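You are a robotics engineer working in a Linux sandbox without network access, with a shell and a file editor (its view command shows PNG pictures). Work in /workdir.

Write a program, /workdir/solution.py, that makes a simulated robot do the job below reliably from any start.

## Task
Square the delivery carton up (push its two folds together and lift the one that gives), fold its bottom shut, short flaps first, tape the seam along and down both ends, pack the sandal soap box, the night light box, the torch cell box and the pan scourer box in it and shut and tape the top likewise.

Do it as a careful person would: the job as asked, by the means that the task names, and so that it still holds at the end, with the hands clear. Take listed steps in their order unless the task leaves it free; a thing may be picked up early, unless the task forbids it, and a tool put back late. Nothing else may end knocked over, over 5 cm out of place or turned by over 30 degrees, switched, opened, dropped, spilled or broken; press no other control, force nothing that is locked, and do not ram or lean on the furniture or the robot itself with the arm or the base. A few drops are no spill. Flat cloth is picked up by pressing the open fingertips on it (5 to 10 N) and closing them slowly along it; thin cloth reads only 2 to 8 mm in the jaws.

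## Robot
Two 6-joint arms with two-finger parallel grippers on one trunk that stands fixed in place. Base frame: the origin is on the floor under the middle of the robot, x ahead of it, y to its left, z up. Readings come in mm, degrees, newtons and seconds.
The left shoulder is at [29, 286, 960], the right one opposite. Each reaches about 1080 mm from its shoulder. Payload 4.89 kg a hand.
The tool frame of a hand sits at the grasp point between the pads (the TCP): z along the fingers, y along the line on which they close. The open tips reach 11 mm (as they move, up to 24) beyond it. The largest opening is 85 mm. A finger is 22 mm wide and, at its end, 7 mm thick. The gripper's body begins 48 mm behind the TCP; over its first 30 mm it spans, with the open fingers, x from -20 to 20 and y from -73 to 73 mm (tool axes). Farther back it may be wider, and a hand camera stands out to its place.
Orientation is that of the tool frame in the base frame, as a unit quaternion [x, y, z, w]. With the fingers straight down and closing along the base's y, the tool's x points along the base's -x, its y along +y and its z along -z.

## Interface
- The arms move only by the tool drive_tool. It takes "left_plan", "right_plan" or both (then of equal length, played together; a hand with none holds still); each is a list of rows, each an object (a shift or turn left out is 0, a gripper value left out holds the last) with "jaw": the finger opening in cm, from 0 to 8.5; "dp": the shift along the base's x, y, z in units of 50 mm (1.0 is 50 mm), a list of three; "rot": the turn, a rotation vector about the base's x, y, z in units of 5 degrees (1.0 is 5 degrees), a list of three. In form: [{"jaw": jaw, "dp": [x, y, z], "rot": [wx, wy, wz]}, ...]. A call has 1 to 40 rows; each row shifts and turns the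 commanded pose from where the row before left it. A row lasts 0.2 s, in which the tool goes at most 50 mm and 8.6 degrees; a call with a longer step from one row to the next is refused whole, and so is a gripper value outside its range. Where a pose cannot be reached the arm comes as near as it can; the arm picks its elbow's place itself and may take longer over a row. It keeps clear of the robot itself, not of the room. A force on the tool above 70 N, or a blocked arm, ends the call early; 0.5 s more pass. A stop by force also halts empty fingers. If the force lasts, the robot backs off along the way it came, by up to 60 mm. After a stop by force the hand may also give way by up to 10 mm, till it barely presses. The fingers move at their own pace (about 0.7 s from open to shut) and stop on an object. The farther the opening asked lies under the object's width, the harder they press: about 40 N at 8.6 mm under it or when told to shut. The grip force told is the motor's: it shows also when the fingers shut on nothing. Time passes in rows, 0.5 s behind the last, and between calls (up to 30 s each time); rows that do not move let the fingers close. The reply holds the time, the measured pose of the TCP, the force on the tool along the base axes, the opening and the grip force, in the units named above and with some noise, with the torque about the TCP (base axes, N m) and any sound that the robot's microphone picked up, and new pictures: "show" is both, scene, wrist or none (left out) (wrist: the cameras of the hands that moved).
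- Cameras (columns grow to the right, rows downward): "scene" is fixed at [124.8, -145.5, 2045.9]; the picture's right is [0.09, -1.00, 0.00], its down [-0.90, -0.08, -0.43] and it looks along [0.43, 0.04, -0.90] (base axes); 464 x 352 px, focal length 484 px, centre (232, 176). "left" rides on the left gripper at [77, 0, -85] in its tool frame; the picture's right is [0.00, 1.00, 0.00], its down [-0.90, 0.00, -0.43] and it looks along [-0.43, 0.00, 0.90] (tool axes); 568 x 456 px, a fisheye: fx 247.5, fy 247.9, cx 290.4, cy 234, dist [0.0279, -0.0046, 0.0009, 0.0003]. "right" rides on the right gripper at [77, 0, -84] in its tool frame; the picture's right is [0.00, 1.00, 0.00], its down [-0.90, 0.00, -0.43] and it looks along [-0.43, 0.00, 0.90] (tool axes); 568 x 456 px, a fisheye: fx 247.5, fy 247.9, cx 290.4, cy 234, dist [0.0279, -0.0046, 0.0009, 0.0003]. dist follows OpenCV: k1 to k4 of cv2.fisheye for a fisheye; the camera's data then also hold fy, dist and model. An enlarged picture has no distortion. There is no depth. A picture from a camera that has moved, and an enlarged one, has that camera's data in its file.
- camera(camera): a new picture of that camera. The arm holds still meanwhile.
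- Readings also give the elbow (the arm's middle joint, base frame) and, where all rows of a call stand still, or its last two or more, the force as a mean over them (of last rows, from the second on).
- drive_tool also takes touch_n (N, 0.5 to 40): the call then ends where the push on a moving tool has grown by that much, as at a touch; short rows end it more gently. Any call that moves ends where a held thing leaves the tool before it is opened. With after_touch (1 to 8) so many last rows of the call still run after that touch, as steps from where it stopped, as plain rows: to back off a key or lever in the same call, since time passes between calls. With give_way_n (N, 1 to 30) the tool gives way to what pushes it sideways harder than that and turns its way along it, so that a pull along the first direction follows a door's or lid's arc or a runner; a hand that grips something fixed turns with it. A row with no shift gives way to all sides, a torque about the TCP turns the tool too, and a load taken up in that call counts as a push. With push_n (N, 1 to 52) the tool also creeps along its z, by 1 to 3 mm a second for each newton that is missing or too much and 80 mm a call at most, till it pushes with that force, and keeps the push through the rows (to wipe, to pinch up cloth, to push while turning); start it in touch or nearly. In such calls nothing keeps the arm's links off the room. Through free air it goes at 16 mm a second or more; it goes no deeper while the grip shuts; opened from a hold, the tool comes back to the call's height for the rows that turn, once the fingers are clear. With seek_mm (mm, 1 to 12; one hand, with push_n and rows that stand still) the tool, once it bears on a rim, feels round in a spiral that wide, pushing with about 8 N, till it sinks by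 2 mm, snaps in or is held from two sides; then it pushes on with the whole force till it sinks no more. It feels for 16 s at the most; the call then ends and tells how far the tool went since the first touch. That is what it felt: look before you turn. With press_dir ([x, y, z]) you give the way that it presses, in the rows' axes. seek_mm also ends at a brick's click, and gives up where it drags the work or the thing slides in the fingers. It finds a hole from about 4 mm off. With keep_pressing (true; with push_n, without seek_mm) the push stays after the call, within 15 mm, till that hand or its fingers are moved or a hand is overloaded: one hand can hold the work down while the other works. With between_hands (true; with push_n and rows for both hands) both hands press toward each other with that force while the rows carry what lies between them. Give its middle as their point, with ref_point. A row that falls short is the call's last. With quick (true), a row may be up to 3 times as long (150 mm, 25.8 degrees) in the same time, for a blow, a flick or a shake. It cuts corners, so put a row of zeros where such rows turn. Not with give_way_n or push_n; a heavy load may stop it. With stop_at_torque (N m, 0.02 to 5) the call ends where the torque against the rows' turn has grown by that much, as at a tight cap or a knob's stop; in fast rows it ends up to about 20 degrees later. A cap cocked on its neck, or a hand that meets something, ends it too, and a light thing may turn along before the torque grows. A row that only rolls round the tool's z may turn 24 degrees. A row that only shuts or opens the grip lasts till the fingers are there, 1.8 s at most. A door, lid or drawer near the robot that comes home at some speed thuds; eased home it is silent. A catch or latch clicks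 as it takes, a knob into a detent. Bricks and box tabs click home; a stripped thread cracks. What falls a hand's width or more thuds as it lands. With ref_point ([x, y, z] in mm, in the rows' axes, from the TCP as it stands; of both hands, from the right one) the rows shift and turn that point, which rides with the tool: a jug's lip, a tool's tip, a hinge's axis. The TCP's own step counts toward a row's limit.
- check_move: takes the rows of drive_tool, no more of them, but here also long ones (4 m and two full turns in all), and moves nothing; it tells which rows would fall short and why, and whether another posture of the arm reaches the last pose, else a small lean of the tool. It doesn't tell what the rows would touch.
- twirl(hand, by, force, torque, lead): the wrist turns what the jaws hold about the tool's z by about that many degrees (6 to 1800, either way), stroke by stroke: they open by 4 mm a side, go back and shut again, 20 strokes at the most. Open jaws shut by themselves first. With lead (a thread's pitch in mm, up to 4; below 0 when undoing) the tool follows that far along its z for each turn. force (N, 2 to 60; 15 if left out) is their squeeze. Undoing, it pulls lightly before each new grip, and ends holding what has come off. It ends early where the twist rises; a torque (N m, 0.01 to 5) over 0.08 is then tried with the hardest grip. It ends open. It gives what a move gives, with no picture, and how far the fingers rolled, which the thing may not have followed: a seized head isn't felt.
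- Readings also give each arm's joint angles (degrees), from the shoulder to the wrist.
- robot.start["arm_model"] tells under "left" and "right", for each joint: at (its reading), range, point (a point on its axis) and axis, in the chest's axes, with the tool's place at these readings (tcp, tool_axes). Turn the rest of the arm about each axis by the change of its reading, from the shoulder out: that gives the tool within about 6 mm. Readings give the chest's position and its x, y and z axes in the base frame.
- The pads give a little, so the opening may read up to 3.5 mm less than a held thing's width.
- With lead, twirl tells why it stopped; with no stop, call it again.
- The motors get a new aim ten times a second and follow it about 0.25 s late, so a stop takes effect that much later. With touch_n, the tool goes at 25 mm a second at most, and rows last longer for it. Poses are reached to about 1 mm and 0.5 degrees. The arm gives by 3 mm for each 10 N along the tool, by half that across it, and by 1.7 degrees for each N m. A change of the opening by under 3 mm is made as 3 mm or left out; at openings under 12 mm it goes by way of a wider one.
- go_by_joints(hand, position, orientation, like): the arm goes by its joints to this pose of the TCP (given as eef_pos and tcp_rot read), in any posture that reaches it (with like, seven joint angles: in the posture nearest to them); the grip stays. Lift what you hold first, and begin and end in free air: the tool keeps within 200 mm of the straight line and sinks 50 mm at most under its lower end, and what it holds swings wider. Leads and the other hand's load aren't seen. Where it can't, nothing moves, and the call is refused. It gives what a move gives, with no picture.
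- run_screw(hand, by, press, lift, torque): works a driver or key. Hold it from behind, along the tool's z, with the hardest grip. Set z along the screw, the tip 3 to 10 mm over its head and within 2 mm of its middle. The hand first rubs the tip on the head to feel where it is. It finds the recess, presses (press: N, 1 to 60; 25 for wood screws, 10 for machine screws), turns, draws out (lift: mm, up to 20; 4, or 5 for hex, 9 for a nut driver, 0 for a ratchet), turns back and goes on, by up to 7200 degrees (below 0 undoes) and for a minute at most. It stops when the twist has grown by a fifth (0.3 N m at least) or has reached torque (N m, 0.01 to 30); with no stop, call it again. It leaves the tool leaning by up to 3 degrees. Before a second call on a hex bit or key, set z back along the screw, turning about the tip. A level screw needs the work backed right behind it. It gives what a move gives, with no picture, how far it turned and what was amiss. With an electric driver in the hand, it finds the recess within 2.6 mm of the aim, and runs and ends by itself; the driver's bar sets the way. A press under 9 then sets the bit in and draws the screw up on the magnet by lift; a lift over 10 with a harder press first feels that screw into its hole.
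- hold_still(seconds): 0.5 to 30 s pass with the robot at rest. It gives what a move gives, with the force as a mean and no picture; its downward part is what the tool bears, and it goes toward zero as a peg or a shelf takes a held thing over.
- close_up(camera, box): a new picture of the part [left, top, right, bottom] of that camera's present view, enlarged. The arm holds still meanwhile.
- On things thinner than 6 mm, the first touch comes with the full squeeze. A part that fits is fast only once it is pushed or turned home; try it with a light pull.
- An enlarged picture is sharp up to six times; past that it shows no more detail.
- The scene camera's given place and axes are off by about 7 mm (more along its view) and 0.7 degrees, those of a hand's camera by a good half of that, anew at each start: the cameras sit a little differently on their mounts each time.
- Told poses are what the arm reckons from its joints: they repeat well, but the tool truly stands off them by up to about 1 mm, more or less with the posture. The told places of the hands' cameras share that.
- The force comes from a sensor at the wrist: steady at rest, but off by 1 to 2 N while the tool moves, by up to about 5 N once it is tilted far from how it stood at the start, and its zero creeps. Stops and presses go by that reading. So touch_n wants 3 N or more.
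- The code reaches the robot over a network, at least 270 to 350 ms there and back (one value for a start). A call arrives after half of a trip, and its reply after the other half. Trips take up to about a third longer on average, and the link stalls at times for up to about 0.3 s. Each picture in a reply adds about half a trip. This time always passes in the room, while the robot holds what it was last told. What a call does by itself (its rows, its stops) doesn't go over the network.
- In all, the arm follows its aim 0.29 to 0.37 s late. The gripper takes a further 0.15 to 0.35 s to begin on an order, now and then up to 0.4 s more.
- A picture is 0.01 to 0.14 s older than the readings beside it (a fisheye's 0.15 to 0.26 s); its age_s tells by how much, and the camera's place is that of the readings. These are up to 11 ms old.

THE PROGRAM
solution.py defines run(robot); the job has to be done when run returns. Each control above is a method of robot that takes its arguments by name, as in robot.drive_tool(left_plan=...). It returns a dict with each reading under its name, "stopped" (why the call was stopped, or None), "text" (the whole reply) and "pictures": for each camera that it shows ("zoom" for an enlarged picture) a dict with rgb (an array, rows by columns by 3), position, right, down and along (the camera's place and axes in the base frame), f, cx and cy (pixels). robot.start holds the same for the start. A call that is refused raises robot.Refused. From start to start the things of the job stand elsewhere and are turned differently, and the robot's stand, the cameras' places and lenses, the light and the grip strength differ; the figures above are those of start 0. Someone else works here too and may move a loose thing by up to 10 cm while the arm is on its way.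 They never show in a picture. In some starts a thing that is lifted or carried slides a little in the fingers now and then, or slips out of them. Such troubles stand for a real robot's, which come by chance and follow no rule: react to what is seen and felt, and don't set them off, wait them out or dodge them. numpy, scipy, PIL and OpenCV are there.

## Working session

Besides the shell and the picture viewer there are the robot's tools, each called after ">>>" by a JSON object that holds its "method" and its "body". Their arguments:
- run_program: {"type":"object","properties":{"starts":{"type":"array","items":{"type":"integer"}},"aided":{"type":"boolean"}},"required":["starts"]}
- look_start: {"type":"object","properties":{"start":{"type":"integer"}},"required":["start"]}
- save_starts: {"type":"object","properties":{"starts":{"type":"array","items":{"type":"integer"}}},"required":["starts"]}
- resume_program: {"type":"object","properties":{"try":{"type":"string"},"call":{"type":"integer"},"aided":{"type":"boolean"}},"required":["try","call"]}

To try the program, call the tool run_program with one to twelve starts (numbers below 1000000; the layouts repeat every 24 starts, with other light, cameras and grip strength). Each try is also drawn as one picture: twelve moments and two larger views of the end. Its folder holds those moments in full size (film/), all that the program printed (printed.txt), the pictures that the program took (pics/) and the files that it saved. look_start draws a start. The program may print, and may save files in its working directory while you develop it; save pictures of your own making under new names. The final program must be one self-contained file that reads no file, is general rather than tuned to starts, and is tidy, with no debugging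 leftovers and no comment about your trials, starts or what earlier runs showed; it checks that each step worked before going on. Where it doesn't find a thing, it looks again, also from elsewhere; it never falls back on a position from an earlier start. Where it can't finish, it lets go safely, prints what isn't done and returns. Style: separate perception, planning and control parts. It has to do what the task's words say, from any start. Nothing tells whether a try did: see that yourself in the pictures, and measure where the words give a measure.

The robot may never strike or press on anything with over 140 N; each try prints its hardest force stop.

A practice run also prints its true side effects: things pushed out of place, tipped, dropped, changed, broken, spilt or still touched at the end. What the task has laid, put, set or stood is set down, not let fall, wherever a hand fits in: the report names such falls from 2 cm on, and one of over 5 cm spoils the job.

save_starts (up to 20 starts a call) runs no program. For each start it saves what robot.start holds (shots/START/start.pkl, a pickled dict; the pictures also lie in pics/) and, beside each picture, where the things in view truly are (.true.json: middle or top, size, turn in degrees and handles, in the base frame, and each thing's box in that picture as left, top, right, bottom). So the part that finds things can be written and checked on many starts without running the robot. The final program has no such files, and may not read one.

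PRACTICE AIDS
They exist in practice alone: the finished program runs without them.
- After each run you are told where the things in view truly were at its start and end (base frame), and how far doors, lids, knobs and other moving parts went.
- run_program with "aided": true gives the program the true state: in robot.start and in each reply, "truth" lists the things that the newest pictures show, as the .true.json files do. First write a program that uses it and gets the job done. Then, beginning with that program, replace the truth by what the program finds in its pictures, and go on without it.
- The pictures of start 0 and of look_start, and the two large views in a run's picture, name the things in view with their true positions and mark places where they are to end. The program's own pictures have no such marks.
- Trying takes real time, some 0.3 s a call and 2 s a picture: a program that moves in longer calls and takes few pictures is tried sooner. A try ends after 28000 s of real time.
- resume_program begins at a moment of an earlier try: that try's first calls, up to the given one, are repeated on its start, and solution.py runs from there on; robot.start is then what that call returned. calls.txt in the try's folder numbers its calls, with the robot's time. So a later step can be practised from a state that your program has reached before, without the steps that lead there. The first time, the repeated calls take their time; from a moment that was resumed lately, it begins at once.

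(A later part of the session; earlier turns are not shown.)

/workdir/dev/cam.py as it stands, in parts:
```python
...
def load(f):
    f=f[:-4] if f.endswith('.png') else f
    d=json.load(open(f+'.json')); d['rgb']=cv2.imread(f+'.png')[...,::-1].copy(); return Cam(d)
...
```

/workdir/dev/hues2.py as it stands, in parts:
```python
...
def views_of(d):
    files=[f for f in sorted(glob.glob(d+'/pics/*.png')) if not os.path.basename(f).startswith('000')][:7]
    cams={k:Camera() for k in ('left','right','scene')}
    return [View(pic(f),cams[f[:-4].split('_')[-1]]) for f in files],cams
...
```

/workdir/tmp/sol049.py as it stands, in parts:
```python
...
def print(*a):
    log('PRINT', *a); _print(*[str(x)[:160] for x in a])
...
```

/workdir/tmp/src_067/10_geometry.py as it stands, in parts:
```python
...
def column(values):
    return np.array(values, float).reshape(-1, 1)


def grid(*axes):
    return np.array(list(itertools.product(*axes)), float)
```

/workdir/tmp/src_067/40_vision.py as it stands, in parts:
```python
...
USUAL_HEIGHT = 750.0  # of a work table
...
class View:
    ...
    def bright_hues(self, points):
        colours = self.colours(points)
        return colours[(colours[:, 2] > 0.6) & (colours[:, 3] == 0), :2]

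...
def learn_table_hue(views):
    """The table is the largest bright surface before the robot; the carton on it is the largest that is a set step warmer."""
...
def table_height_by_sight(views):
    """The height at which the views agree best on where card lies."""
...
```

```bash
cd /workdir && cat src/40_vision.py
```

```text
# ======================================================================================
# Perception: cameras, colours, and the fit of a shape's outline to pictures
# ======================================================================================
USUAL_HEIGHT = 750.0  # of a work table


def ramp(value, low, high):
    return np.clip((value - low) / (high - low), 0, 1).astype(np.float32)


def lookup(image, pixels):
    """The image's values at pixels [..., 2], 0 outside of it."""
    flat = np.clip(pixels.reshape(-1, 2), -9, 9999).astype(np.float32)
    padded = np.vstack([flat, np.zeros((-len(flat) % 1024, 2), np.float32)]).reshape(-1, 1024, 2)
    return cv2.remap(image, padded, None, cv2.INTER_LINEAR).ravel()[:len(flat)].reshape(pixels.shape[:-1])


class Camera:
    """What is learnt about one camera: its mount's error and the table's hue in its pictures."""

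    def __init__(self):
        self.mount = np.zeros(6)
        self.table_hue = np.zeros(2)


class View:
    """One picture with its geometry and its maps of how much each pixel looks like a material."""

    def __init__(self, picture, camera):
        self.data, self.camera = picture, camera
        self.told = pose_of(picture["position"], np.array(picture["right"]), picture["along"])
        rgb = cv2.GaussianBlur(np.asarray(picture["rgb"], np.float32), (0, 0), 0.6)
        self.hue = -np.diff(np.log(rgb + 6), axis=-1)
        self.light = rgb.mean(-1) / np.percentile(rgb.mean(-1), 92)
        self.clipped = rgb.max(-1) > 250
        self.maps = {}

    def pose(self, mount=None):
        mount = self.camera.mount if mount is None else mount
        return self.told @ shift(mount[:3]) @ turn(mount[3:])

    def project(self, points, mount=None):
        pose, data = self.pose(mount), self.data
        pose = pose.astype(points.dtype)
        x, y, z = np.moveaxis((points - pose[:3, 3]) @ pose[:3, :3], -1, 0)
        if data.get("model") == "fisheye":
            off_axis = np.hypot(x, y) + 1e-9
            angle = np.arctan2(off_axis, z)
            (k1, k2, k3, k4), square = map(float, data["dist"]), angle ** 2
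            scale = angle * (1 + square * (k1 + square * (k2 + square * (k3 + square * k4)))) / off_axis
        else:
            scale = 1 / np.maximum(z, 1e-3)
        return np.stack([data["cx"] + data["f"] * x * scale, data["cy"] + data.get("fy", data["f"]) * y * scale], -1)

    def colours(self, points):
        """The two hues, the lightness and whether it is clipped, where points lie in the picture."""
        pixels = self.project(points)
        layers = (*np.moveaxis(self.hue, -1, 0), self.light, self.clipped)
        return np.stack([lookup(np.ascontiguousarray(layer, np.float32), pixels) for layer in layers], -1)

    def bright_hues(self, points):
        colours = self.colours(points)
        return colours[(colours[:, 2] > 0.6) & (colours[:, 3] == 0), :2]

    def likeness(self, material):
        if material not in self.maps:
            self.maps[material] = self._classify(material)
        return self.maps[material]

    def _classify(self, material):
        red, yellow = np.moveaxis(self.hue - self.camera.table_hue, -1, 0)
        warm, light = red + yellow, self.light
        if isinstance(material, Goods):
            distance = np.hypot(red - material.hue[0], yellow - material.hue[1])
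            own = ramp(distance, 0.42, 0.25)
            if material is TORCH_CELLS:
                own = ramp(distance, 0.25, 0.12) * ramp(light, 0.55, 0.4)
            if material is SOAP:
                own = np.maximum(own, ramp(red - yellow, 0.06, 0.16) * ramp(warm, 0, 0.12) * ramp(red, 0.7, 0.55))
            own = own * ramp(light, 0.04, 0.08)
            close_by = ramp(cv2.GaussianBlur(own, (0, 0), 4), 0.03, 0.1)
            stripe = ramp(light, 0.45, 0.6) * (1 - self.likeness("tray")) * (1 - self.likeness("table"))
            return np.maximum(own, close_by * stripe * (1 - self.likeness("card") * (material is not TORCH_CELLS)))
        rules = {
            "seen": lambda: np.maximum(ramp(light, 0.25, 0.36), ramp(np.hypot(red + 0.03, yellow + 0.11), 0.14, 0.24)),
            "above fingers": lambda: np.maximum(self.likeness("seen"), ramp(light, 0.03, 0.06) * self._upper_half()),
            "card": lambda: ramp(warm, 0.05, 0.25) * ramp(abs(red - 0.4 * warm), 0.25, 0.15),
            "red": lambda: ramp(red - 0.3 * yellow, 0.25, 0.65) * ramp(yellow, -0.35, -0.25),
            "roll": lambda: np.maximum(ramp(warm, 0.3, 0.6) * ramp(yellow, -0.35, -0.25), self.likeness("red")),
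            "tray": lambda: ramp(warm, -0.3, -0.55) * ramp(yellow, -0.05, -0.2),
            "table": lambda: (np.maximum(ramp(abs(warm - 0.01), 0.11, 0.06), self.clipped * ramp(warm, -0.13, -0.09))
                              * ramp(abs(red), 0.12, 0.08) * ramp(light, 0.3, 0.45)),
            "paper": lambda: np.maximum(ramp(warm, -0.04, -0.1), self.clipped) * ramp(light, 0.45, 0.6),
            "print": lambda: ramp(warm, -0.06, 0.06),
        }
        return rules[material]().astype(np.float32)

    def known(self, material):
        """Where a pixel tells something: the robot's dark parts hide all but dark goods."""
        if material == "table":
            return self.likeness("seen") * np.where(self.clipped, np.float32(0.2), np.float32(1))
        return self.likeness("above fingers" if material is TORCH_CELLS else "seen")

    def _upper_half(self):
        rows = np.arange(len(self.light))[:, None]
        return (rows < self.data["cy"] + 15) | (self.data.get("model") != "fisheye")


def learn_table_hue(views):
    """The table is the largest bright surface before the robot; the carton on it is the largest that is a set step warmer."""
    area = grid(np.arange(400, 951, 6), np.arange(-600, 451, 6), [USUAL_HEIGHT])
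    for camera in {view.camera for view in views}:
        hues = np.vstack([view.bright_hues(area) for view in views if view.camera is camera])
        warm = hues.sum(1)
        centres = np.arange(-0.05, 0.4, 0.01)
        table, card = ((abs(warm - column(centres + step)) < 0.025).mean(1) for step in (0, 0.3))
        camera.table_hue = np.median(hues[abs(warm - centres[np.argmax(table ** 2 * (card + 0.003))]) < 0.03], axis=0)


def outline(view, solids, spacing):
    """Samples on the solids' common outline: weights of the corners, and directions along and out."""
    corners = np.vstack(solids)
    eye = view.pose()[:3, 3]
    gaze = pose_of(eye, X + 0.3 * Y, corners.mean(0) - eye)

    def flatten(points):
        local = (points - eye) @ gaze[:3, :3]
        return 300 * local[..., :2] / np.maximum(local[..., 2:], 5)

    weights, tangents, outwards, hulls, first = [], [], [], [], 0
    for solid in solids:
        hull = first + cv2.convexHull(flatten(solid).astype(np.float32), returnPoints=False).ravel()
        hulls.append(flatten(corners[hull]))
        for a, b in zip(hull, np.roll(hull, -1)):
            count = max(1, int(np.linalg.norm(corners[b] - corners[a]) / spacing))
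            t = (np.arange(count) + 0.5) / count
            block = np.zeros((count, len(corners)))
            block[:, a], block[:, b] = 1 - t, t
            out = unit(np.cross(corners[b] - corners[a], corners[a] - eye))
            weights.append(block)
            tangents += [unit(corners[b] - corners[a])] * count
            outwards += [out * np.sign(out @ (corners[a] - solid.mean(0)))] * count
        first += len(solid)
    weights, tangents, outwards = np.vstack(weights), np.array(tangents), np.array(outwards)
    beside = flatten(weights @ corners + 0.8 * outwards)
    free = np.ones(len(weights), bool)
    for hull in hulls:
        edges, offsets = np.roll(hull, -1, 0) - hull, beside[:, None] - hull
        side = edges[:, 0] * offsets[..., 1] - edges[:, 1] * offsets[..., 0]
        free &= (side > 0).any(1) & (side < 0).any(1)
    return weights[free], tangents[free], outwards[free]


def silhouette(parts, rim):
    """Marks for `search`: the material lies just inside of each part's outline and not just outside."""
    def marks(view, pose):
        found = []
        for material, solids in parts:
            solids = [apply(pose, solid) for solid in solids]
            corners = np.vstack(solids)
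            weights, _, out = outline(view, solids, np.ptp(corners, axis=0).max() / 12)
            found += [(weights @ corners - 0.8 * rim * out, material, 1), (weights @ corners + rim * out, material, -1)]
            if len(parts) == 1:
                found.append(((weights @ corners + corners.mean(0)) / 2, material, 0.5))
        return found
    return marks


def leaflet_marks(_, pose):
    """The leaflet has two rows of four brown drawings on white paper, and table before it."""
    columns = np.array([-146, -48, 51, 149])
    drawings = leaflet_face(np.r_[columns - 18, columns + 18], (0.2, 0.28, 0.62, 0.72))
    paper = np.vstack([leaflet_face(np.arange(-195, 196, 30), (0.06, 0.4)), leaflet_face((-202, 202), (0.2, 0.3, 0.6, 0.7))])
    before = grid(np.arange(-195, 196, 30), [-112], [0])
    return [(apply(pose, drawings), "print", 1), (apply(pose, paper), "paper", 1), (apply(pose, before), "paper", -0.5)]


def search(views, marks, height, centre, reach, yaws, step):
    """The place, within `reach` of `centre`, at which the marks fall best on their materials."""
    steps = np.arange(-reach, reach + 1, step)
    offsets = grid(steps, steps, [0])
    scores = np.zeros((len(yaws), len(offsets)))
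    for (k, yaw), view in itertools.product(enumerate(yaws), views):
        for points, material, weight in marks(view, planar([*centre, yaw], height)):
            pixels = view.project((points + offsets[:, None]).astype(np.float32))
            votes = (lookup(view.likeness(material), pixels) - 0.5) * lookup(view.known(material), pixels)
            scores[k] += weight * votes.mean(1) / len(views)
    k, best = np.unravel_index(scores.argmax(), scores.shape)
    return np.array([*(offsets[best, :2] + centre), yaws[k]]), scores.max()


def find_edges(view, material, points, tangents, outwards, reach):
    """For outline samples: the material's nearest edge pixel, its weighted normal, whether found, whether in sight."""
    pixels = view.project(points)
    normals = unit(view.project(points + tangents) - pixels)[:, ::-1] * [1, -1]
    per_mm = dot(view.project(points + outwards) - pixels, normals)
    normals, per_mm = normals * np.sign(per_mm)[:, None], abs(per_mm)
    limit = np.clip(reach * per_mm, 2, 20)
    steps = np.arange(-limit.max() - 3, limit.max() + 3.1, 0.5)
    line = pixels[:, None] + steps[:, None] * normals[:, None]
    along = normals[:, None, ::-1] * [1, -1]
    profile = sum(lookup(view.likeness(material), line + k * along) for k in (-1, 0, 1)) / 3
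    drop = cv2.filter2D(profile, -1, np.array([[1, 1, 1, 1, 0, -1, -1, -1, -1]]) / 4, borderType=cv2.BORDER_REPLICATE)
    known = cv2.erode(lookup(view.known(material), line), np.ones((1, 13)))
    merit = drop * (known > 0.3) * (abs(steps) <= limit[:, None]) * (1 - 0.3 * (steps / limit[:, None]) ** 2)
    best = merit.argmax(1)
    near = (abs(steps - steps[best, None]) <= 1) * np.maximum(drop, 1e-6) ** 2
    offset = (near * steps).sum(1) / near.sum(1)
    visible = known[:, np.argmin(abs(steps))] > 0.3
    return pixels + offset[:, None] * normals, normals / np.hypot(1, per_mm)[:, None], merit.max(1) > 0.3, visible


Fit = namedtuple("Fit", "values share spread")


def fit(views, parts, start, sigma, reaches=(12, 8, 5, 3, 3), calibrate=False):
    """Refine a shape's values so that its outline lies on the edges in the views.

    `parts` is a list of (material, function from the values to solids); `sigma` says how far the
    values may stray from `start`. With `calibrate` the cameras' mounts are fitted too. Returns the
    values, the share of the visible outline that was met in the better views, and the values' spread.
    """
    cameras = list(dict.fromkeys(view.camera for view in views)) if calibrate else []
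    count = len(start)
    prior = np.r_[start, np.zeros(6 * len(cameras))]
    sigma = np.r_[sigma, [3, 3, 4, 0.4, 0.4, 0.4] * len(cameras)]
    values = np.concatenate([start] + [camera.mount for camera in cameras]).astype(float)
    for reach in reaches:
        marks, visible = [], dict.fromkeys(views, 0)
        for (k, (material, shape)), view in itertools.product(enumerate(parts), views):
            solids = shape(values[:count])
            weights, tangents, outwards = outline(view, solids, 7)
            edge, normal, found, seen = find_edges(view, material, weights @ np.vstack(solids), tangents, outwards, reach)
            marks.append((k, view, weights[found], edge[found], normal[found]))
            visible[view] += (seen | found).sum()

        def residuals(trial):
            corners = [np.vstack(shape(trial[:count])) for _, shape in parts]
            mounts = dict(zip(cameras, trial[count:].reshape(-1, 6)))
            return np.concatenate([dot(view.project(weights @ corners[k], mounts.get(view.camera)) - edge, normal)
                                   for k, view, weights, edge, normal in marks])

        miss = residuals(values)
        slope = np.column_stack([(residuals(values + step) - miss) / 0.05 for step in 0.05 * np.eye(len(values))])
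        change = np.zeros(len(values))
        for _ in range(4):
            trust = 0.25 / (1 + ((miss + slope @ change) / (0.4 + 0.15 * reach)) ** 2)
            information = slope.T @ (trust[:, None] * slope) + np.diag(1 / sigma ** 2)
            change = np.linalg.solve(information, (prior - values) / sigma ** 2 - slope.T @ (trust * miss))
        values = values + change
        for camera, mount in zip(cameras, values[count:].reshape(-1, 6)):
            camera.mount = mount
    sources = np.array([view for _, view, weights, _, _ in marks for _ in weights])
    met = Counter(sources[abs(miss + slope @ change) < 1.5])
    telling = sorted(views, key=lambda view: -met[view])[:max(2, (len(views) + 1) // 2)]
    share = sum(met[view] for view in telling) / max(sum(visible[view] for view in telling), 20)
    return Fit(values[:count], share, np.sqrt(np.diag(np.linalg.inv(information)))[:count])


def placed(shape, height):
    """A function from (x, y, yaw, further values of the shape) to its solids in the base frame."""
    def solids(values):
        pose = planar(values[:3], height)
        return [apply(pose, solid) for solid in (shape(*values[3:]) if callable(shape) else shape)]
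    return solids


# The table as a map of cells, seen from above.
CELL = 8.0
MAP = np.stack(np.meshgrid(np.arange(150, 1300, CELL), np.arange(-1000, 800, CELL), 0, indexing="ij"), -1)[:, :, 0]


def plan_views(views, material, height):
    """For each view, the material's map on a level plane, and where that view tells something."""
    pixels = [view.project(MAP + height * Z) for view in views]
    return (np.array([lookup(view.likeness(material), p) for view, p in zip(views, pixels)]),
            np.array([lookup(view.known(material), p) for view, p in zip(views, pixels)]))


def plan_view(views, material, height):
    like, known = plan_views(views, material, height)
    return (like * known).sum(0) / (known.sum(0) + 0.5)


def densest(chart, size):
    """The middle of the patch of this size that holds the most of a map."""
    blurred = cv2.GaussianBlur(chart.astype(np.float32), (0, 0), size / 3 / CELL)
    return MAP[np.unravel_index(blurred.argmax(), blurred.shape)][:2]


def table_height_by_sight(views):
    """The height at which the views agree best on where card lies."""
    def agreement(height):
        like, known = plan_views(views, "card", height)
        both = (like * known).sum(0) ** 2 - ((like * known) ** 2).sum(0)
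        return both.sum() / ((like * known * (known.sum(0) - known)).sum() + 1)
    return max(USUAL_HEIGHT + np.arange(-150, 150, 10), key=agreement) - 10


def table_place(views, height):
    """The place, with x away from the robot, at which the table's top covers the most of its colour."""
    like, known = plan_views(views, "table", height)
    chart = (((like - 0.4) * known).sum(0) / (known.sum(0) + 0.5)).astype(np.float32)
    steps = np.arange(-1000, 1000, CELL)
    cells, found = np.stack(np.meshgrid(steps, steps, 0, indexing="ij"), -1)[:, :, 0], []
    for yaw in range(-60, 61):
        points = apply(planar([*MAP.mean((0, 1))[:2], yaw], 0), cells)
        turned = lookup(chart, (points - MAP[0, 0])[..., 1::-1] / CELL)
        covered = cv2.blur(turned, tuple(int(half / CELL) * 2 + 1 for half in TABLE_HALF[::-1]), borderType=cv2.BORDER_CONSTANT)
        found.append((covered.max(), *points[np.unravel_index(covered.argmax(), covered.shape)][:2], yaw))
    score, *place = max(found)
    if score < 0:
        raise Failed("the table is not in sight")
    return np.array(place)
```

View /workdir/tmp/m.png

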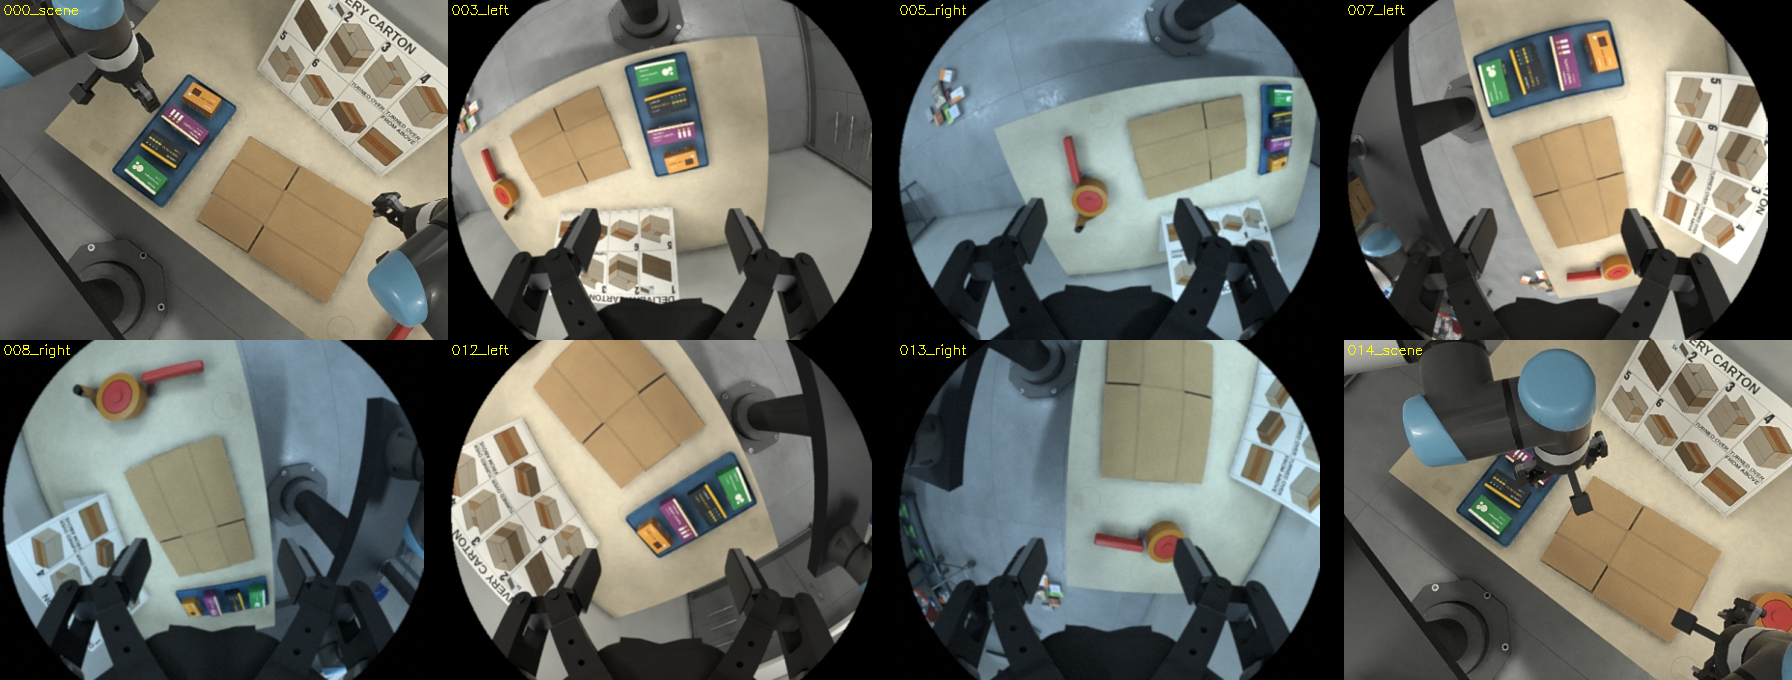

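```bash
cd /workdir && cat dev/surveys.py; sed -n '/^class Scene/,$p' src/45_scene.py | awk '/def survey/,/def correct_height/{next}1'
```

```text
# survey perception on the stored first pictures of all starts, compared with the run's own result
import sys; _args=sys.argv[1:]; __name__='x'
exec(open('/workdir/dev/hues2.py').read())
import json
k,m=(int(a) for a in _args[:2])
for n,d in sorted(seen.items())[k::m]:
    V,cams=views_of(d); sc=Scene(); shares={}
    ad=sc._adopt
    def adopt(t,r,v): shares[t.name[:5]]=round(r.share,2); return ad(t,r,v)
    sc._adopt=adopt
    miss=sc.survey(V)
    S=json.load(open(d+'/state.json')); e=''
    if '1' in S:
        j=Job.__new__(Job); 
        ref=[t[0] for t in S['1']['things']]
        e=max(np.linalg.norm(t.place[:2]-r[:2]) for t,r in zip([sc.carton,sc.gun,sc.tray,sc.leaflet]+sc.boxes,ref) if t.place is not None).round()
    print(n,[t.name for t in miss],'h%.0f'%sc.height,'w',[round(float(c.table_hue.sum()),2) for c in cams.values()],'err',e,*[f'{a}={b}' for a,b in shares.items()],flush=True)
class Scene:
    """The table and the things on it."""

    def __init__(self):
        self.height = None
        self.carton = Thing("carton", [("card", tube_shape(FLAT))], 200)
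        self.gun = Gun()
        self.tray = Thing("tray", [("tray", TRAY)], 200)
        self.leaflet = Thing("leaflet", bulk=LEAFLET)
        self.table = Thing("table", bulk=WALL_AND_SHELF)
        self.boxes = [Box(goods) for goods in GOODS]

    def things(self):
        things = (self.carton, self.gun, self.tray, self.leaflet, self.table, *self.boxes)
        return [thing for thing in things if thing.place is not None]

    def pose(self, thing):
        return planar(thing.place, self.height)

    def way_to(self, thing, place):
        """A place as a pose in a thing's frame."""
        return np.linalg.inv(self.pose(thing)) @ planar(place, self.height)

    def room_on_table(self, points):
        pose = self.pose(self.table)
        return (TABLE_HALF - abs((points - pose[:3, 3]) @ pose[:3, :2])).min(-1)

    def _fit(self, thing, views, place, form, calibrate=False):
        parts = [(material, placed(shape, self.height)) for material, shape in thing.parts]
        return fit(views, parts, np.r_[place, form], np.r_[25, 25, 12, thing.play], calibrate=calibrate)

    def _search(self, thing, views, form, centre, reach, yaws, calibrate=False):
        """The best fit that begins from a search; each quarter of the yaws gets its own."""
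        step = 12 if thing.parts[0][0] in ("card", "tray") else 8
        marks, results = silhouette(thing.looks(form), step), []
        for sector in np.array_split(yaws, max(1, len(yaws) // 7)):
            place, score = search(views, marks, self.height, centre, reach, sector, step)
            results.append((score, search(views, marks, self.height, place[:2], step, place[2] + np.arange(-9, 10, 3), step / 3)))
        results.sort(key=lambda entry: -entry[1][1])
        fits = [self._fit(thing, views, place, form, calibrate) for _, (place, _) in results[:1 if calibrate else 3]]
        return max(fits, key=lambda result: result.share)

    def _locate(self, thing, views):
        """The best fit near where a thing was, and how far its rim would have moved."""
        result = self._fit(thing, views, thing.place, thing.form)
        for form in [thing.form] + thing.others:
            if result.share < GOOD_SHARE:
                elsewhere = self._search(thing, views, form, thing.place[:2], 132, thing.place[2] + np.arange(-48, 49, 12))
                result = elsewhere if elsewhere.share > result.share + 0.08 else result
        change = result.values[:3] - thing.place
        return result, np.linalg.norm(change[:2]) + thing.size / 130 * abs(change[2])

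    def _adopt(self, thing, result, views):
        if result.share >= POOR_SHARE:
            thing.place, thing.form, thing.views = result.values[:3], result.values[3:], views
        return result.share >= POOR_SHARE

    def discover(self, thing, views, calibrate=False):
        """Look for a thing anywhere on the table, or a box anywhere about the tray."""
        chart = plan_view(views, thing.parts[0][0], self.height + 15) * (self.room_on_table(MAP) > -20)
        if thing in self.boxes and self.tray.place is not None:
            chart *= ramp(np.linalg.norm(MAP[..., :2] - self.tray.place[:2], axis=-1), 350, 140) * (self.room_on_table(MAP) > 15)
        yaws = np.arange(0, thing.period, 12) + (0 if thing.place is None else thing.place[2] - thing.period / 2)
        return self._adopt(thing, self._search(thing, views, thing.form, densest(chart, thing.size), 40 + thing.size / 2, yaws, calibrate), [])

    def spot_gun(self, views):
        """Note roughly where the gun has tumbled to."""
        self.gun.place[:2] = densest(plan_view(views, "red", self.height + 30) * (self.room_on_table(MAP) > -20), 100)

    def rediscover(self, thing, views):
        """Look all round the spot where a thing has fallen; it may have rolled over."""
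        former, results = thing.roll, {}
        for roll in thing.rolls:
            thing.lie(roll)
            results[roll] = self._search(thing, views, thing.form, thing.place[:2], 240, np.arange(0, thing.period, 12))
        roll = max(results, key=lambda roll: results[roll].share + 0.1 * (roll == 0))
        found = results[roll].share > FAIR_SHARE - 0.1 * (thing is self.gun)
        thing.lie(roll if found else former)
        return found and self._adopt(thing, results[roll], views)

    def over_carton(self, thing):
        return (abs(self.way_to(self.carton, thing.place)[:2, 3]) < [HALF_LENGTH, HALF_WIDTH + 15]).all()

    def follow(self, thing, views):
        """Find a thing near where it was. Returns how far it has moved, or None if it is not seen."""
        result, shifted = self._locate(thing, views)
        return shifted if self._adopt(thing, result, views) else None

    def confirm(self, thing, views):
        """How far close views show a thing off where it was seen last, or None if they leave that in doubt."""
        result, shifted = self._locate(thing, views)
        if shifted > UNMOVED:
            in_full_view = thing in self.boxes and result.share >= GOOD_SHARE
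            return shifted if in_full_view and self._adopt(thing, result, views) else None
        if result.share < POOR_SHARE:
            return None
        views = thing.views[:4] + views
        return shifted if self._adopt(thing, self._fit(thing, views, thing.place, thing.form), views) else None

    def glance(self, things, views):
        """Take note of those things that the views plainly show elsewhere. Returns whether there are any."""
        gone = [thing for thing in things if self._fit(thing, views, thing.place, thing.form).share < POOR_SHARE]
        found = [(thing, *self._locate(thing, views)) for thing in gone]
        return any([self._adopt(thing, result, []) for thing, result, shifted in found
                    if shifted > 2 * UNMOVED and result.share > FAIR_SHARE and result.spread[:2].max() < 1.5])

        """Fit the survey anew to the table's height as it was felt."""
        self.height = height
        for thing in (self.carton, self.tray, self.gun, *self.boxes):
            self._adopt(thing, self._fit(thing, views, thing.place, thing.form, calibrate=thing is self.carton), [])

    def _find_slots(self, views):
        """The flat carton's outline is the same when turned round; the slots between its upper flaps are not."""
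        def darkness(place):
            slot, beside = (apply(planar(place, self.height), grid(xs, (-105, -90, -75, 75, 90, 105), [10]))
                            for xs in ((37, 40, 43), (26, 54)))
            return sum(lookup(view.light, view.project(beside)).mean() - lookup(view.light, view.project(slot)).mean()
                       for view in views)

        place = self.carton.place
        best = max((place, place + 180 * Z + 2 * FLAT_MIDDLE * heading(place[2])), key=darkness)
        self.carton.place = np.array([*best[:2], wrap(best[2])])


def gun_in_hand(views, tool, grip):
    """The tool's pose in the frame of the gun that it holds, or None. `grip` is how it was seen last."""
    def regrip(values):
        return grip @ shift(values[:3]) @ turn(values[3:])

    parts = [("red", lambda values: [apply(tool @ np.linalg.inv(regrip(values)), solid) for solid in GUN_RED])]
    for slide, pivot in itertools.product((0, 15, -15), (0, -12, 12)):
        result = fit(views, parts, np.array([slide, 0, 0, 0, pivot, 0]), [6, 1, 6, 0.7, 4, 0.7], reaches=(14, 12, 8, 5, 3, 3))
        if result.share > POOR_SHARE:
            return regrip(result.values)
    return None


def untaped(views, frame, rim):
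    """The stretches of the seam and the end walls on which no view shows a band unlike the card beside it."""
    end, top = HALF_LENGTH + CARD / 2, rim + CARD / 2
    stretches = {"the seam": (grid(np.arange(-100, 101, 20), [0], [top]), Z),
                 "the left end": (grid([-end], [0], top - np.array([10, 22, 34])), -X),
                 "the right end": (grid([end], [0], top - np.array([10, 22, 34])), X)}
    bare = []
    for name, (points, normal) in stretches.items():
        contrasts = []
        for view in views:
            if unit(view.pose()[:3, 3] - apply(frame, points).mean(0)) @ frame[:3, :3] @ normal > 0.1:
                colours = view.colours(apply(frame, points[:, None] + Y * column([-10, 10, -42, 42])))[..., :3]
                colours[..., 2] = 0.3 * np.log(colours[..., 2] + 0.02)
                contrasts.append(np.linalg.norm(colours[:, :2] - colours[:, 2:], axis=-1))
        if contrasts and (np.max(contrasts, axis=0).min(-1) < 0.06).mean() > 0.15:
            bare.append(name)
    return bare
```

```bash
cd /workdir && export OMP_NUM_THREADS=1 && cat dev/hues2.py && cat > tmp/a128.py <<'E'
import sys; __name__='x'
exec(open('/workdir/dev/hues2.py').read())
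V,cams=views_of('/workdir/runs/067_start128')
learn_table_hue(V)
area = grid(np.arange(400, 951, 6), np.arange(-600, 451, 6), [USUAL_HEIGHT])
for k,c in cams.items():
    h=np.vstack([v.bright_hues(area) for v in V if v.camera is c]); w=h.sum(1)
    print(k,c.table_hue.round(3)); n,e=np.histogram(w,np.arange(-.4,.8,.04)); print(*[f'{a:.2f}:{b/len(w)*100:.0f}' for a,b in zip(e,n)])
print(table_height_by_sight(V))
E
python tmp/a128.py
```

```text
exec(open('/workdir/dev/lib.py').read())
import os
seen=pickle.load(open('/workdir/tmp/surveyed.pkl','rb'))
def views_of(d):
    files=[f for f in sorted(glob.glob(d+'/pics/*.png')) if not os.path.basename(f).startswith('000')][:7]
    cams={k:Camera() for k in ('left','right','scene')}
    return [View(pic(f),cams[f[:-4].split('_')[-1]]) for f in files],cams
if __name__=='__main__':
  P=grid(np.arange(400,951,6.),np.arange(-600,451,6.),[750.])
  for n,d in sorted(seen.items()):
    V,cams=views_of(d)
    learn_table_hue(V); out=[]
    for k,c in cams.items():
        H=[]
        for v in V:
            if v.camera is c:
                px=v.project(P); ok=lookup(((v.light>0.6)&~v.clipped).astype(np.float32),px)>0.99
                H.append(np.stack([lookup(np.ascontiguousarray(v.hue[...,i]),px) for i in (0,1)],-1)[ok])
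        H=np.vstack(H); w=H.sum(1); C=np.arange(-0.2,0.8,0.01); cnt=np.array([(abs(w-x)<0.025).sum() for x in C]); b=C[cnt.argmax()]
        rest=cnt*(abs(C-b)>0.08); 
        new=np.median(H[abs(w-b)<0.03],axis=0)
        out.append(f'{k[0]} old {c.table_hue.sum():.2f} new {new.sum():.2f} n{cnt.max():6d} 2nd {C[rest.argmax()]:+.2f} {rest.max()/cnt.max():.2f}'+(' !!' if abs(new.sum()-c.table_hue.sum())>0.02 else '   '))
    print(f'{n:3d}',' | '.join(out))
left [0.1 0.2]
-0.40:0 -0.36:0 -0.32:0 -0.28:0 -0.24:0 -0.20:0 -0.16:0 -0.12:0 -0.08:0 -0.04:0 -0.00:6 0.04:1 0.08:4 0.12:2 0.16:14 0.20:44 0.24:3 0.28:1 0.32:1 0.36:1 0.40:1 0.44:1 0.48:19 0.52:2 0.56:0 0.60:0 0.64:0 0.68:0 0.72:0 0.76:0
right [0.  0.2]
-0.40:0 -0.36:0 -0.32:4 -0.28:0 -0.24:2 -0.20:3 -0.16:2 -0.12:45 -0.08:15 -0.04:1 -0.00:1 0.04:1 0.08:1 0.12:1 0.16:9 0.20:13 0.24:0 0.28:0 0.32:0 0.36:0 0.40:0 0.44:0 0.48:0 0.52:0 0.56:0 0.60:0 0.64:0 0.68:0 0.72:0 0.76:0
scene [0.1 0.2]
-0.40:1 -0.36:0 -0.32:0 -0.28:0 -0.24:0 -0.20:0 -0.16:0 -0.12:0 -0.08:0 -0.04:0 -0.00:0 0.04:1 0.08:6 0.12:3 0.16:2 0.20:38 0.24:10 0.28:1 0.32:0 0.36:0 0.40:0 0.44:1 0.48:3 0.52:20 0.56:0 0.60:0 0.64:0 0.68:0 0.72:0 0.76:0
740.0
```

```bash
cd /workdir && export OMP_NUM_THREADS=1 && python - <<'E'
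import pickle,glob,re
seen=pickle.load(open('/workdir/tmp/surveyed.pkl','rb'))
for d in sorted(glob.glob('/workdir/runs/06[0-7]_start*')):
    n=int(d.split('start')[1])
    if n not in seen and d.split('/')[-1][:3] not in('063','064','065'): seen[n]=d
pickle.dump(seen,open('/workdir/tmp/surveyed.pkl','wb')); print(len(seen))
E
cat > tmp/hu.py <<'E'
import sys; __name__='x'
exec(open('/workdir/dev/hues2.py').read())
area = grid(np.arange(400, 951, 6), np.arange(-600, 451, 6), [USUAL_HEIGHT]); out=[]
for n,d in sorted(seen.items()):
    V,cams=views_of(d)
    for k,c in cams.items():
        hues=np.vstack([v.bright_hues(area) for v in V if v.camera is c]); warm=hues.sum(1); centres=np.arange(-.5,.9,.01)
        table, card = ((abs(warm - column(centres + step)) < 0.025).mean(1) for step in (0, 0.3))
        s=table**2*(card+.003); b=centres[s.argmax()]; rest=s*(abs(centres-b)>.08)
        th=np.median(hues[abs(warm-b)<.03],axis=0); cd=hues[(warm-b>.18)&(warm-b<.45)]
        out.append((n,k,*th,th.sum(),centres[rest.argmax()]-b,rest.max()/s.max(),np.median(cd.sum(1))-th.sum(),np.mean([v.clipped.mean() for v in V if v.camera is c])))
pickle.dump(out,open('/workdir/tmp/hu.pkl','wb'))
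A=np.array([o[2:] for o in out]); np.set_printoptions(precision=3)
print('red yellow warm 2nd ratio step clipped'); print(np.percentile(A,[0,2,10,50,90,98,100],axis=0)); print(A.std(0))
for o in sorted(out,key=lambda o:-o[6])[:8]: print(o[:2],np.array(o[2:]))
print(np.sort(A[:,2]).round(2)[:12],np.sort(A[:,2]).round(2)[-12:])
E
python tmp/hu.py
```

```text
85
red yellow warm 2nd ratio step clipped
[[-0.113  0.026 -0.087 -0.28   0.002  0.284  0.   ]
 [-0.021  0.088  0.088 -0.27   0.002  0.286  0.   ]
 [ 0.004  0.107  0.112 -0.26   0.003  0.29   0.   ]
 [ 0.034  0.131  0.165 -0.12   0.006  0.298  0.   ]
 [ 0.06   0.154  0.211  0.3    0.036  0.31   0.012]
 [ 0.083  0.174  0.242  0.31   0.239  0.316  0.049]
 [ 0.133  0.189  0.307  0.31   0.378  0.323  0.204]]
[0.025 0.021 0.043 0.229 0.052 0.007 0.019]
(43, 'scene') [-0.002  0.127  0.126 -0.27   0.378  0.317  0.   ]
(43, 'left') [ 0.026  0.137  0.163 -0.27   0.341  0.298  0.001]
(43, 'right') [ 0.049  0.14   0.189 -0.28   0.32   0.301  0.   ]
(26, 'scene') [ 0.052  0.127  0.178 -0.22   0.264  0.312  0.   ]
(42, 'scene') [ 0.018  0.121  0.139 -0.26   0.253  0.305  0.   ]
(107, 'scene') [ 0.021  0.115  0.136 -0.27   0.241  0.304  0.   ]
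(46, 'left') [ 0.023  0.123  0.146 -0.27   0.213  0.292  0.03 ]
(122, 'scene') [ 0.006  0.115  0.122 -0.26   0.2    0.316  0.   ]
[-0.09  0.03  0.05  0.06  0.08  0.09  0.09  0.09  0.09  0.09  0.1   0.1 ] [0.23 0.23 0.24 0.24 0.24 0.24 0.24 0.25 0.26 0.26 0.31 0.31]
```

```bash
cd /workdir && awk '/^== 14/,0' runs/067_start133/log.txt | grep -v " cam \|share 0.00" | cut -c1-200 | head -12; grep -n "place for\|^== \|PRINT\|rediscover" runs/067_start133/log.txt | cut -c1-150
```

```text
== 14 tape the top (call 469, t 1507)
PRINT Could not tape the top: there is no place to work on the tape gun
  470 t1510 note_fall:1787 r0 L[ 424.  -237.5 1058.1] F[ 1.1 -1.2  1.6] w85/0 R[ 453.2 -365.5 1058.5] F[ 0.2 -2.2 -1.2] w85/0 
  471 t1513 back_off:1918 r4 L[ 424.2 -238.1 1077.8] F[ 0.3 -1.7  1.5] w85/0 R[ 452.9 -365.6 1078.4] F[ 0.5 -1.8 -1.3] w85/0 
  472 t1516 back_off:1918 r5 L[ 423.9 -238.  1117.7] F[ 0.3 -1.5  1.1] w85/0 R[ 453.1 -366.  1118.8] F[ 0.2 -1.9 -1.4] w85/0 
  473 t1519 back_off:1918 r6 L[ 424.3 -237.8 1177.7] F[ 0.3 -1.1  1.6] w85/0 R[ 453.4 -365.7 1178.3] F[ 0.4 -1.9 -1.6] w85/0 
== 14 tape the top (call 473, t 1519)
PRINT Could not tape the top: there is no place to work on the tape gun
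  474 t1521 note_fall:1787 r0 L[ 424.3 -237.8 1177.7] F[ 0.2 -1.   1.8] w85/0 R[ 453.4 -365.7 1178.3] F[ 0.2 -1.8 -1.6] w85/0 
== 14 tape the top (call 474, t 1521)
PRINT Could not tape the top: there is no place to work on the tape gun
  475 t1523 note_fall:1787 r0 L[ 424.3 -237.8 1177.7] F[ 0.2 -0.9  1.5] w85/0 R[ 453.4 -365.8 1178.3] F[ 0.3 -2.  -1.6] w85/0 
1:== 0 find the things (call 0, t 0)
35:== 1 make the tape gun ready (call 16, t 44)
36:== 2 square the carton up (call 16, t 44)
37:    place for carton [ 327.8 -232.2  -80. ]
74:== 3 stand the carton up (call 42, t 143)
75:    place for carton [ 433.2 -266.2  -80. ]
100:    place for carton [ 433.  -265.7  -80. ]
127:== 4 fold the bottom shut (call 72, t 244)
163:== 5 tape the bottom (call 94, t 320)
164:    place for carton [ 458.6 -242.4  -40. ]
204:PRINT Could not tape the bottom: what the right hand held has slipped out
224:    rediscover tape gun True [ 363.9 -663.9   19.8] 0  
225:== 5 tape the bottom (call 135, t 430)
264:PRINT Could not tape the bottom: what the right hand held has slipped out
284:    rediscover tape gun False [ 630.  -552.   111.7] 0  
294:    rediscover tape gun True [ 665.  -645.6   96.4] 270  
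295:== 5 tape the bottom (call 184, t 591)
496:== 6 lay the carton on its side (call 319, t 1029)
497:    place for carton [ 446.4 -266.9  -70. ]
521:    place for carton [ 446.5 -319.2  -80. ]
544:== 7 set the carton on its bottom (call 350, t 1136)
545:    place for carton [ 472.9 -295.5  -50. ]
571:== 8 open the top (call 365, t 1184)
590:== 9 pack the torch cell box (call 375, t 1214)
623:== 10 pack the sandal soap box (call 394, t 1281)
645:== 11 pack the night light box (call 408, t 1323)
651:PRINT Could not pack the night light box: the fingers met something by the night light box
656:== 11 pack the night light box (call 415, t 1343)
684:== 12 pack the pan scourer box (call 433, t 1391)
704:== 13 fold the top shut (call 447, t 1430)
735:== 14 tape the top (call 469, t 1507)
736:PRINT Could not tape the top: there is no place to work on the tape gun
741:== 14 tape the top (call 473, t 1519)
742:PRINT Could not tape the top: there is no place to work on the tape gun
744:== 14 tape the top (call 474, t 1521)
745:PRINT Could not tape the top: there is no place to work on the tape gun
747:== 14 tape the top (call 475, t 1523)
748:PRINT Could not tape the top: there is no place to work on the tape gun
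752:PRINT Not done: tape the top; put the tape gun back; clear the hands
```

>>> {"method": "save_starts", "body": {"starts": [5000,5001,5002,5003,5004,5005,5006,5007,5008,5009,5010,5011,5012,5013,5014,5015,5016,5017,5018,5019]}}

```text
shots/5000: start.pkl, pics/000_scene.true.json, pics/000_right.true.json, pics/000_left.true.json
shots/5001: start.pkl, pics/000_scene.true.json, pics/000_right.true.json, pics/000_left.true.json
shots/5002: start.pkl, pics/000_scene.true.json, pics/000_right.true.json, pics/000_left.true.json
shots/5003: start.pkl, pics/000_scene.true.json, pics/000_right.true.json, pics/000_left.true.json
shots/5004: start.pkl, pics/000_scene.true.json, pics/000_right.true.json, pics/000_left.true.json
shots/5005: start.pkl, pics/000_scene.true.json, pics/000_right.true.json, pics/000_left.true.json
shots/5006: start.pkl, pics/000_scene.true.json, pics/000_right.true.json, pics/000_left.true.json
shots/5007: start.pkl, pics/000_scene.true.json, pics/000_right.true.json, pics/000_left.true.json
shots/5008: start.pkl, pics/000_scene.true.json, pics/000_right.true.json, pics/000_left.true.json
shots/5009: start.pkl, pics/000_scene.true.json, pics/000_right.true.json, pics/000_left.true.json
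shots/5010: start.pkl, pics/000_scene.true.json, pics/000_right.true.json, pics/000_left.true.json
shots/5011: start.pkl, pics/000_scene.true.json, pics/000_right.true.json, pics/000_left.true.json
shots/5012: start.pkl, pics/000_scene.true.json, pics/000_right.true.json, pics/000_left.true.json
shots/5013: start.pkl, pics/000_scene.true.json, pics/000_right.true.json, pics/000_left.true.json
shots/5014: start.pkl, pics/000_scene.true.json, pics/000_right.true.json, pics/000_left.true.json
shots/5015: start.pkl, pics/000_scene.true.json, pics/000_right.true.json, pics/000_left.true.json
shots/5016: start.pkl, pics/000_scene.true.json, pics/000_right.true.json, pics/000_left.true.json
shots/5017: start.pkl, pics/000_scene.true.json, pics/000_right.true.json, pics/000_left.true.json
shots/5018: start.pkl, pics/000_scene.true.json, pics/000_right.true.json, pics/000_left.true.json
shots/5019: start.pkl, pics/000_scene.true.json, pics/000_right.true.json, pics/000_left.true.json
```

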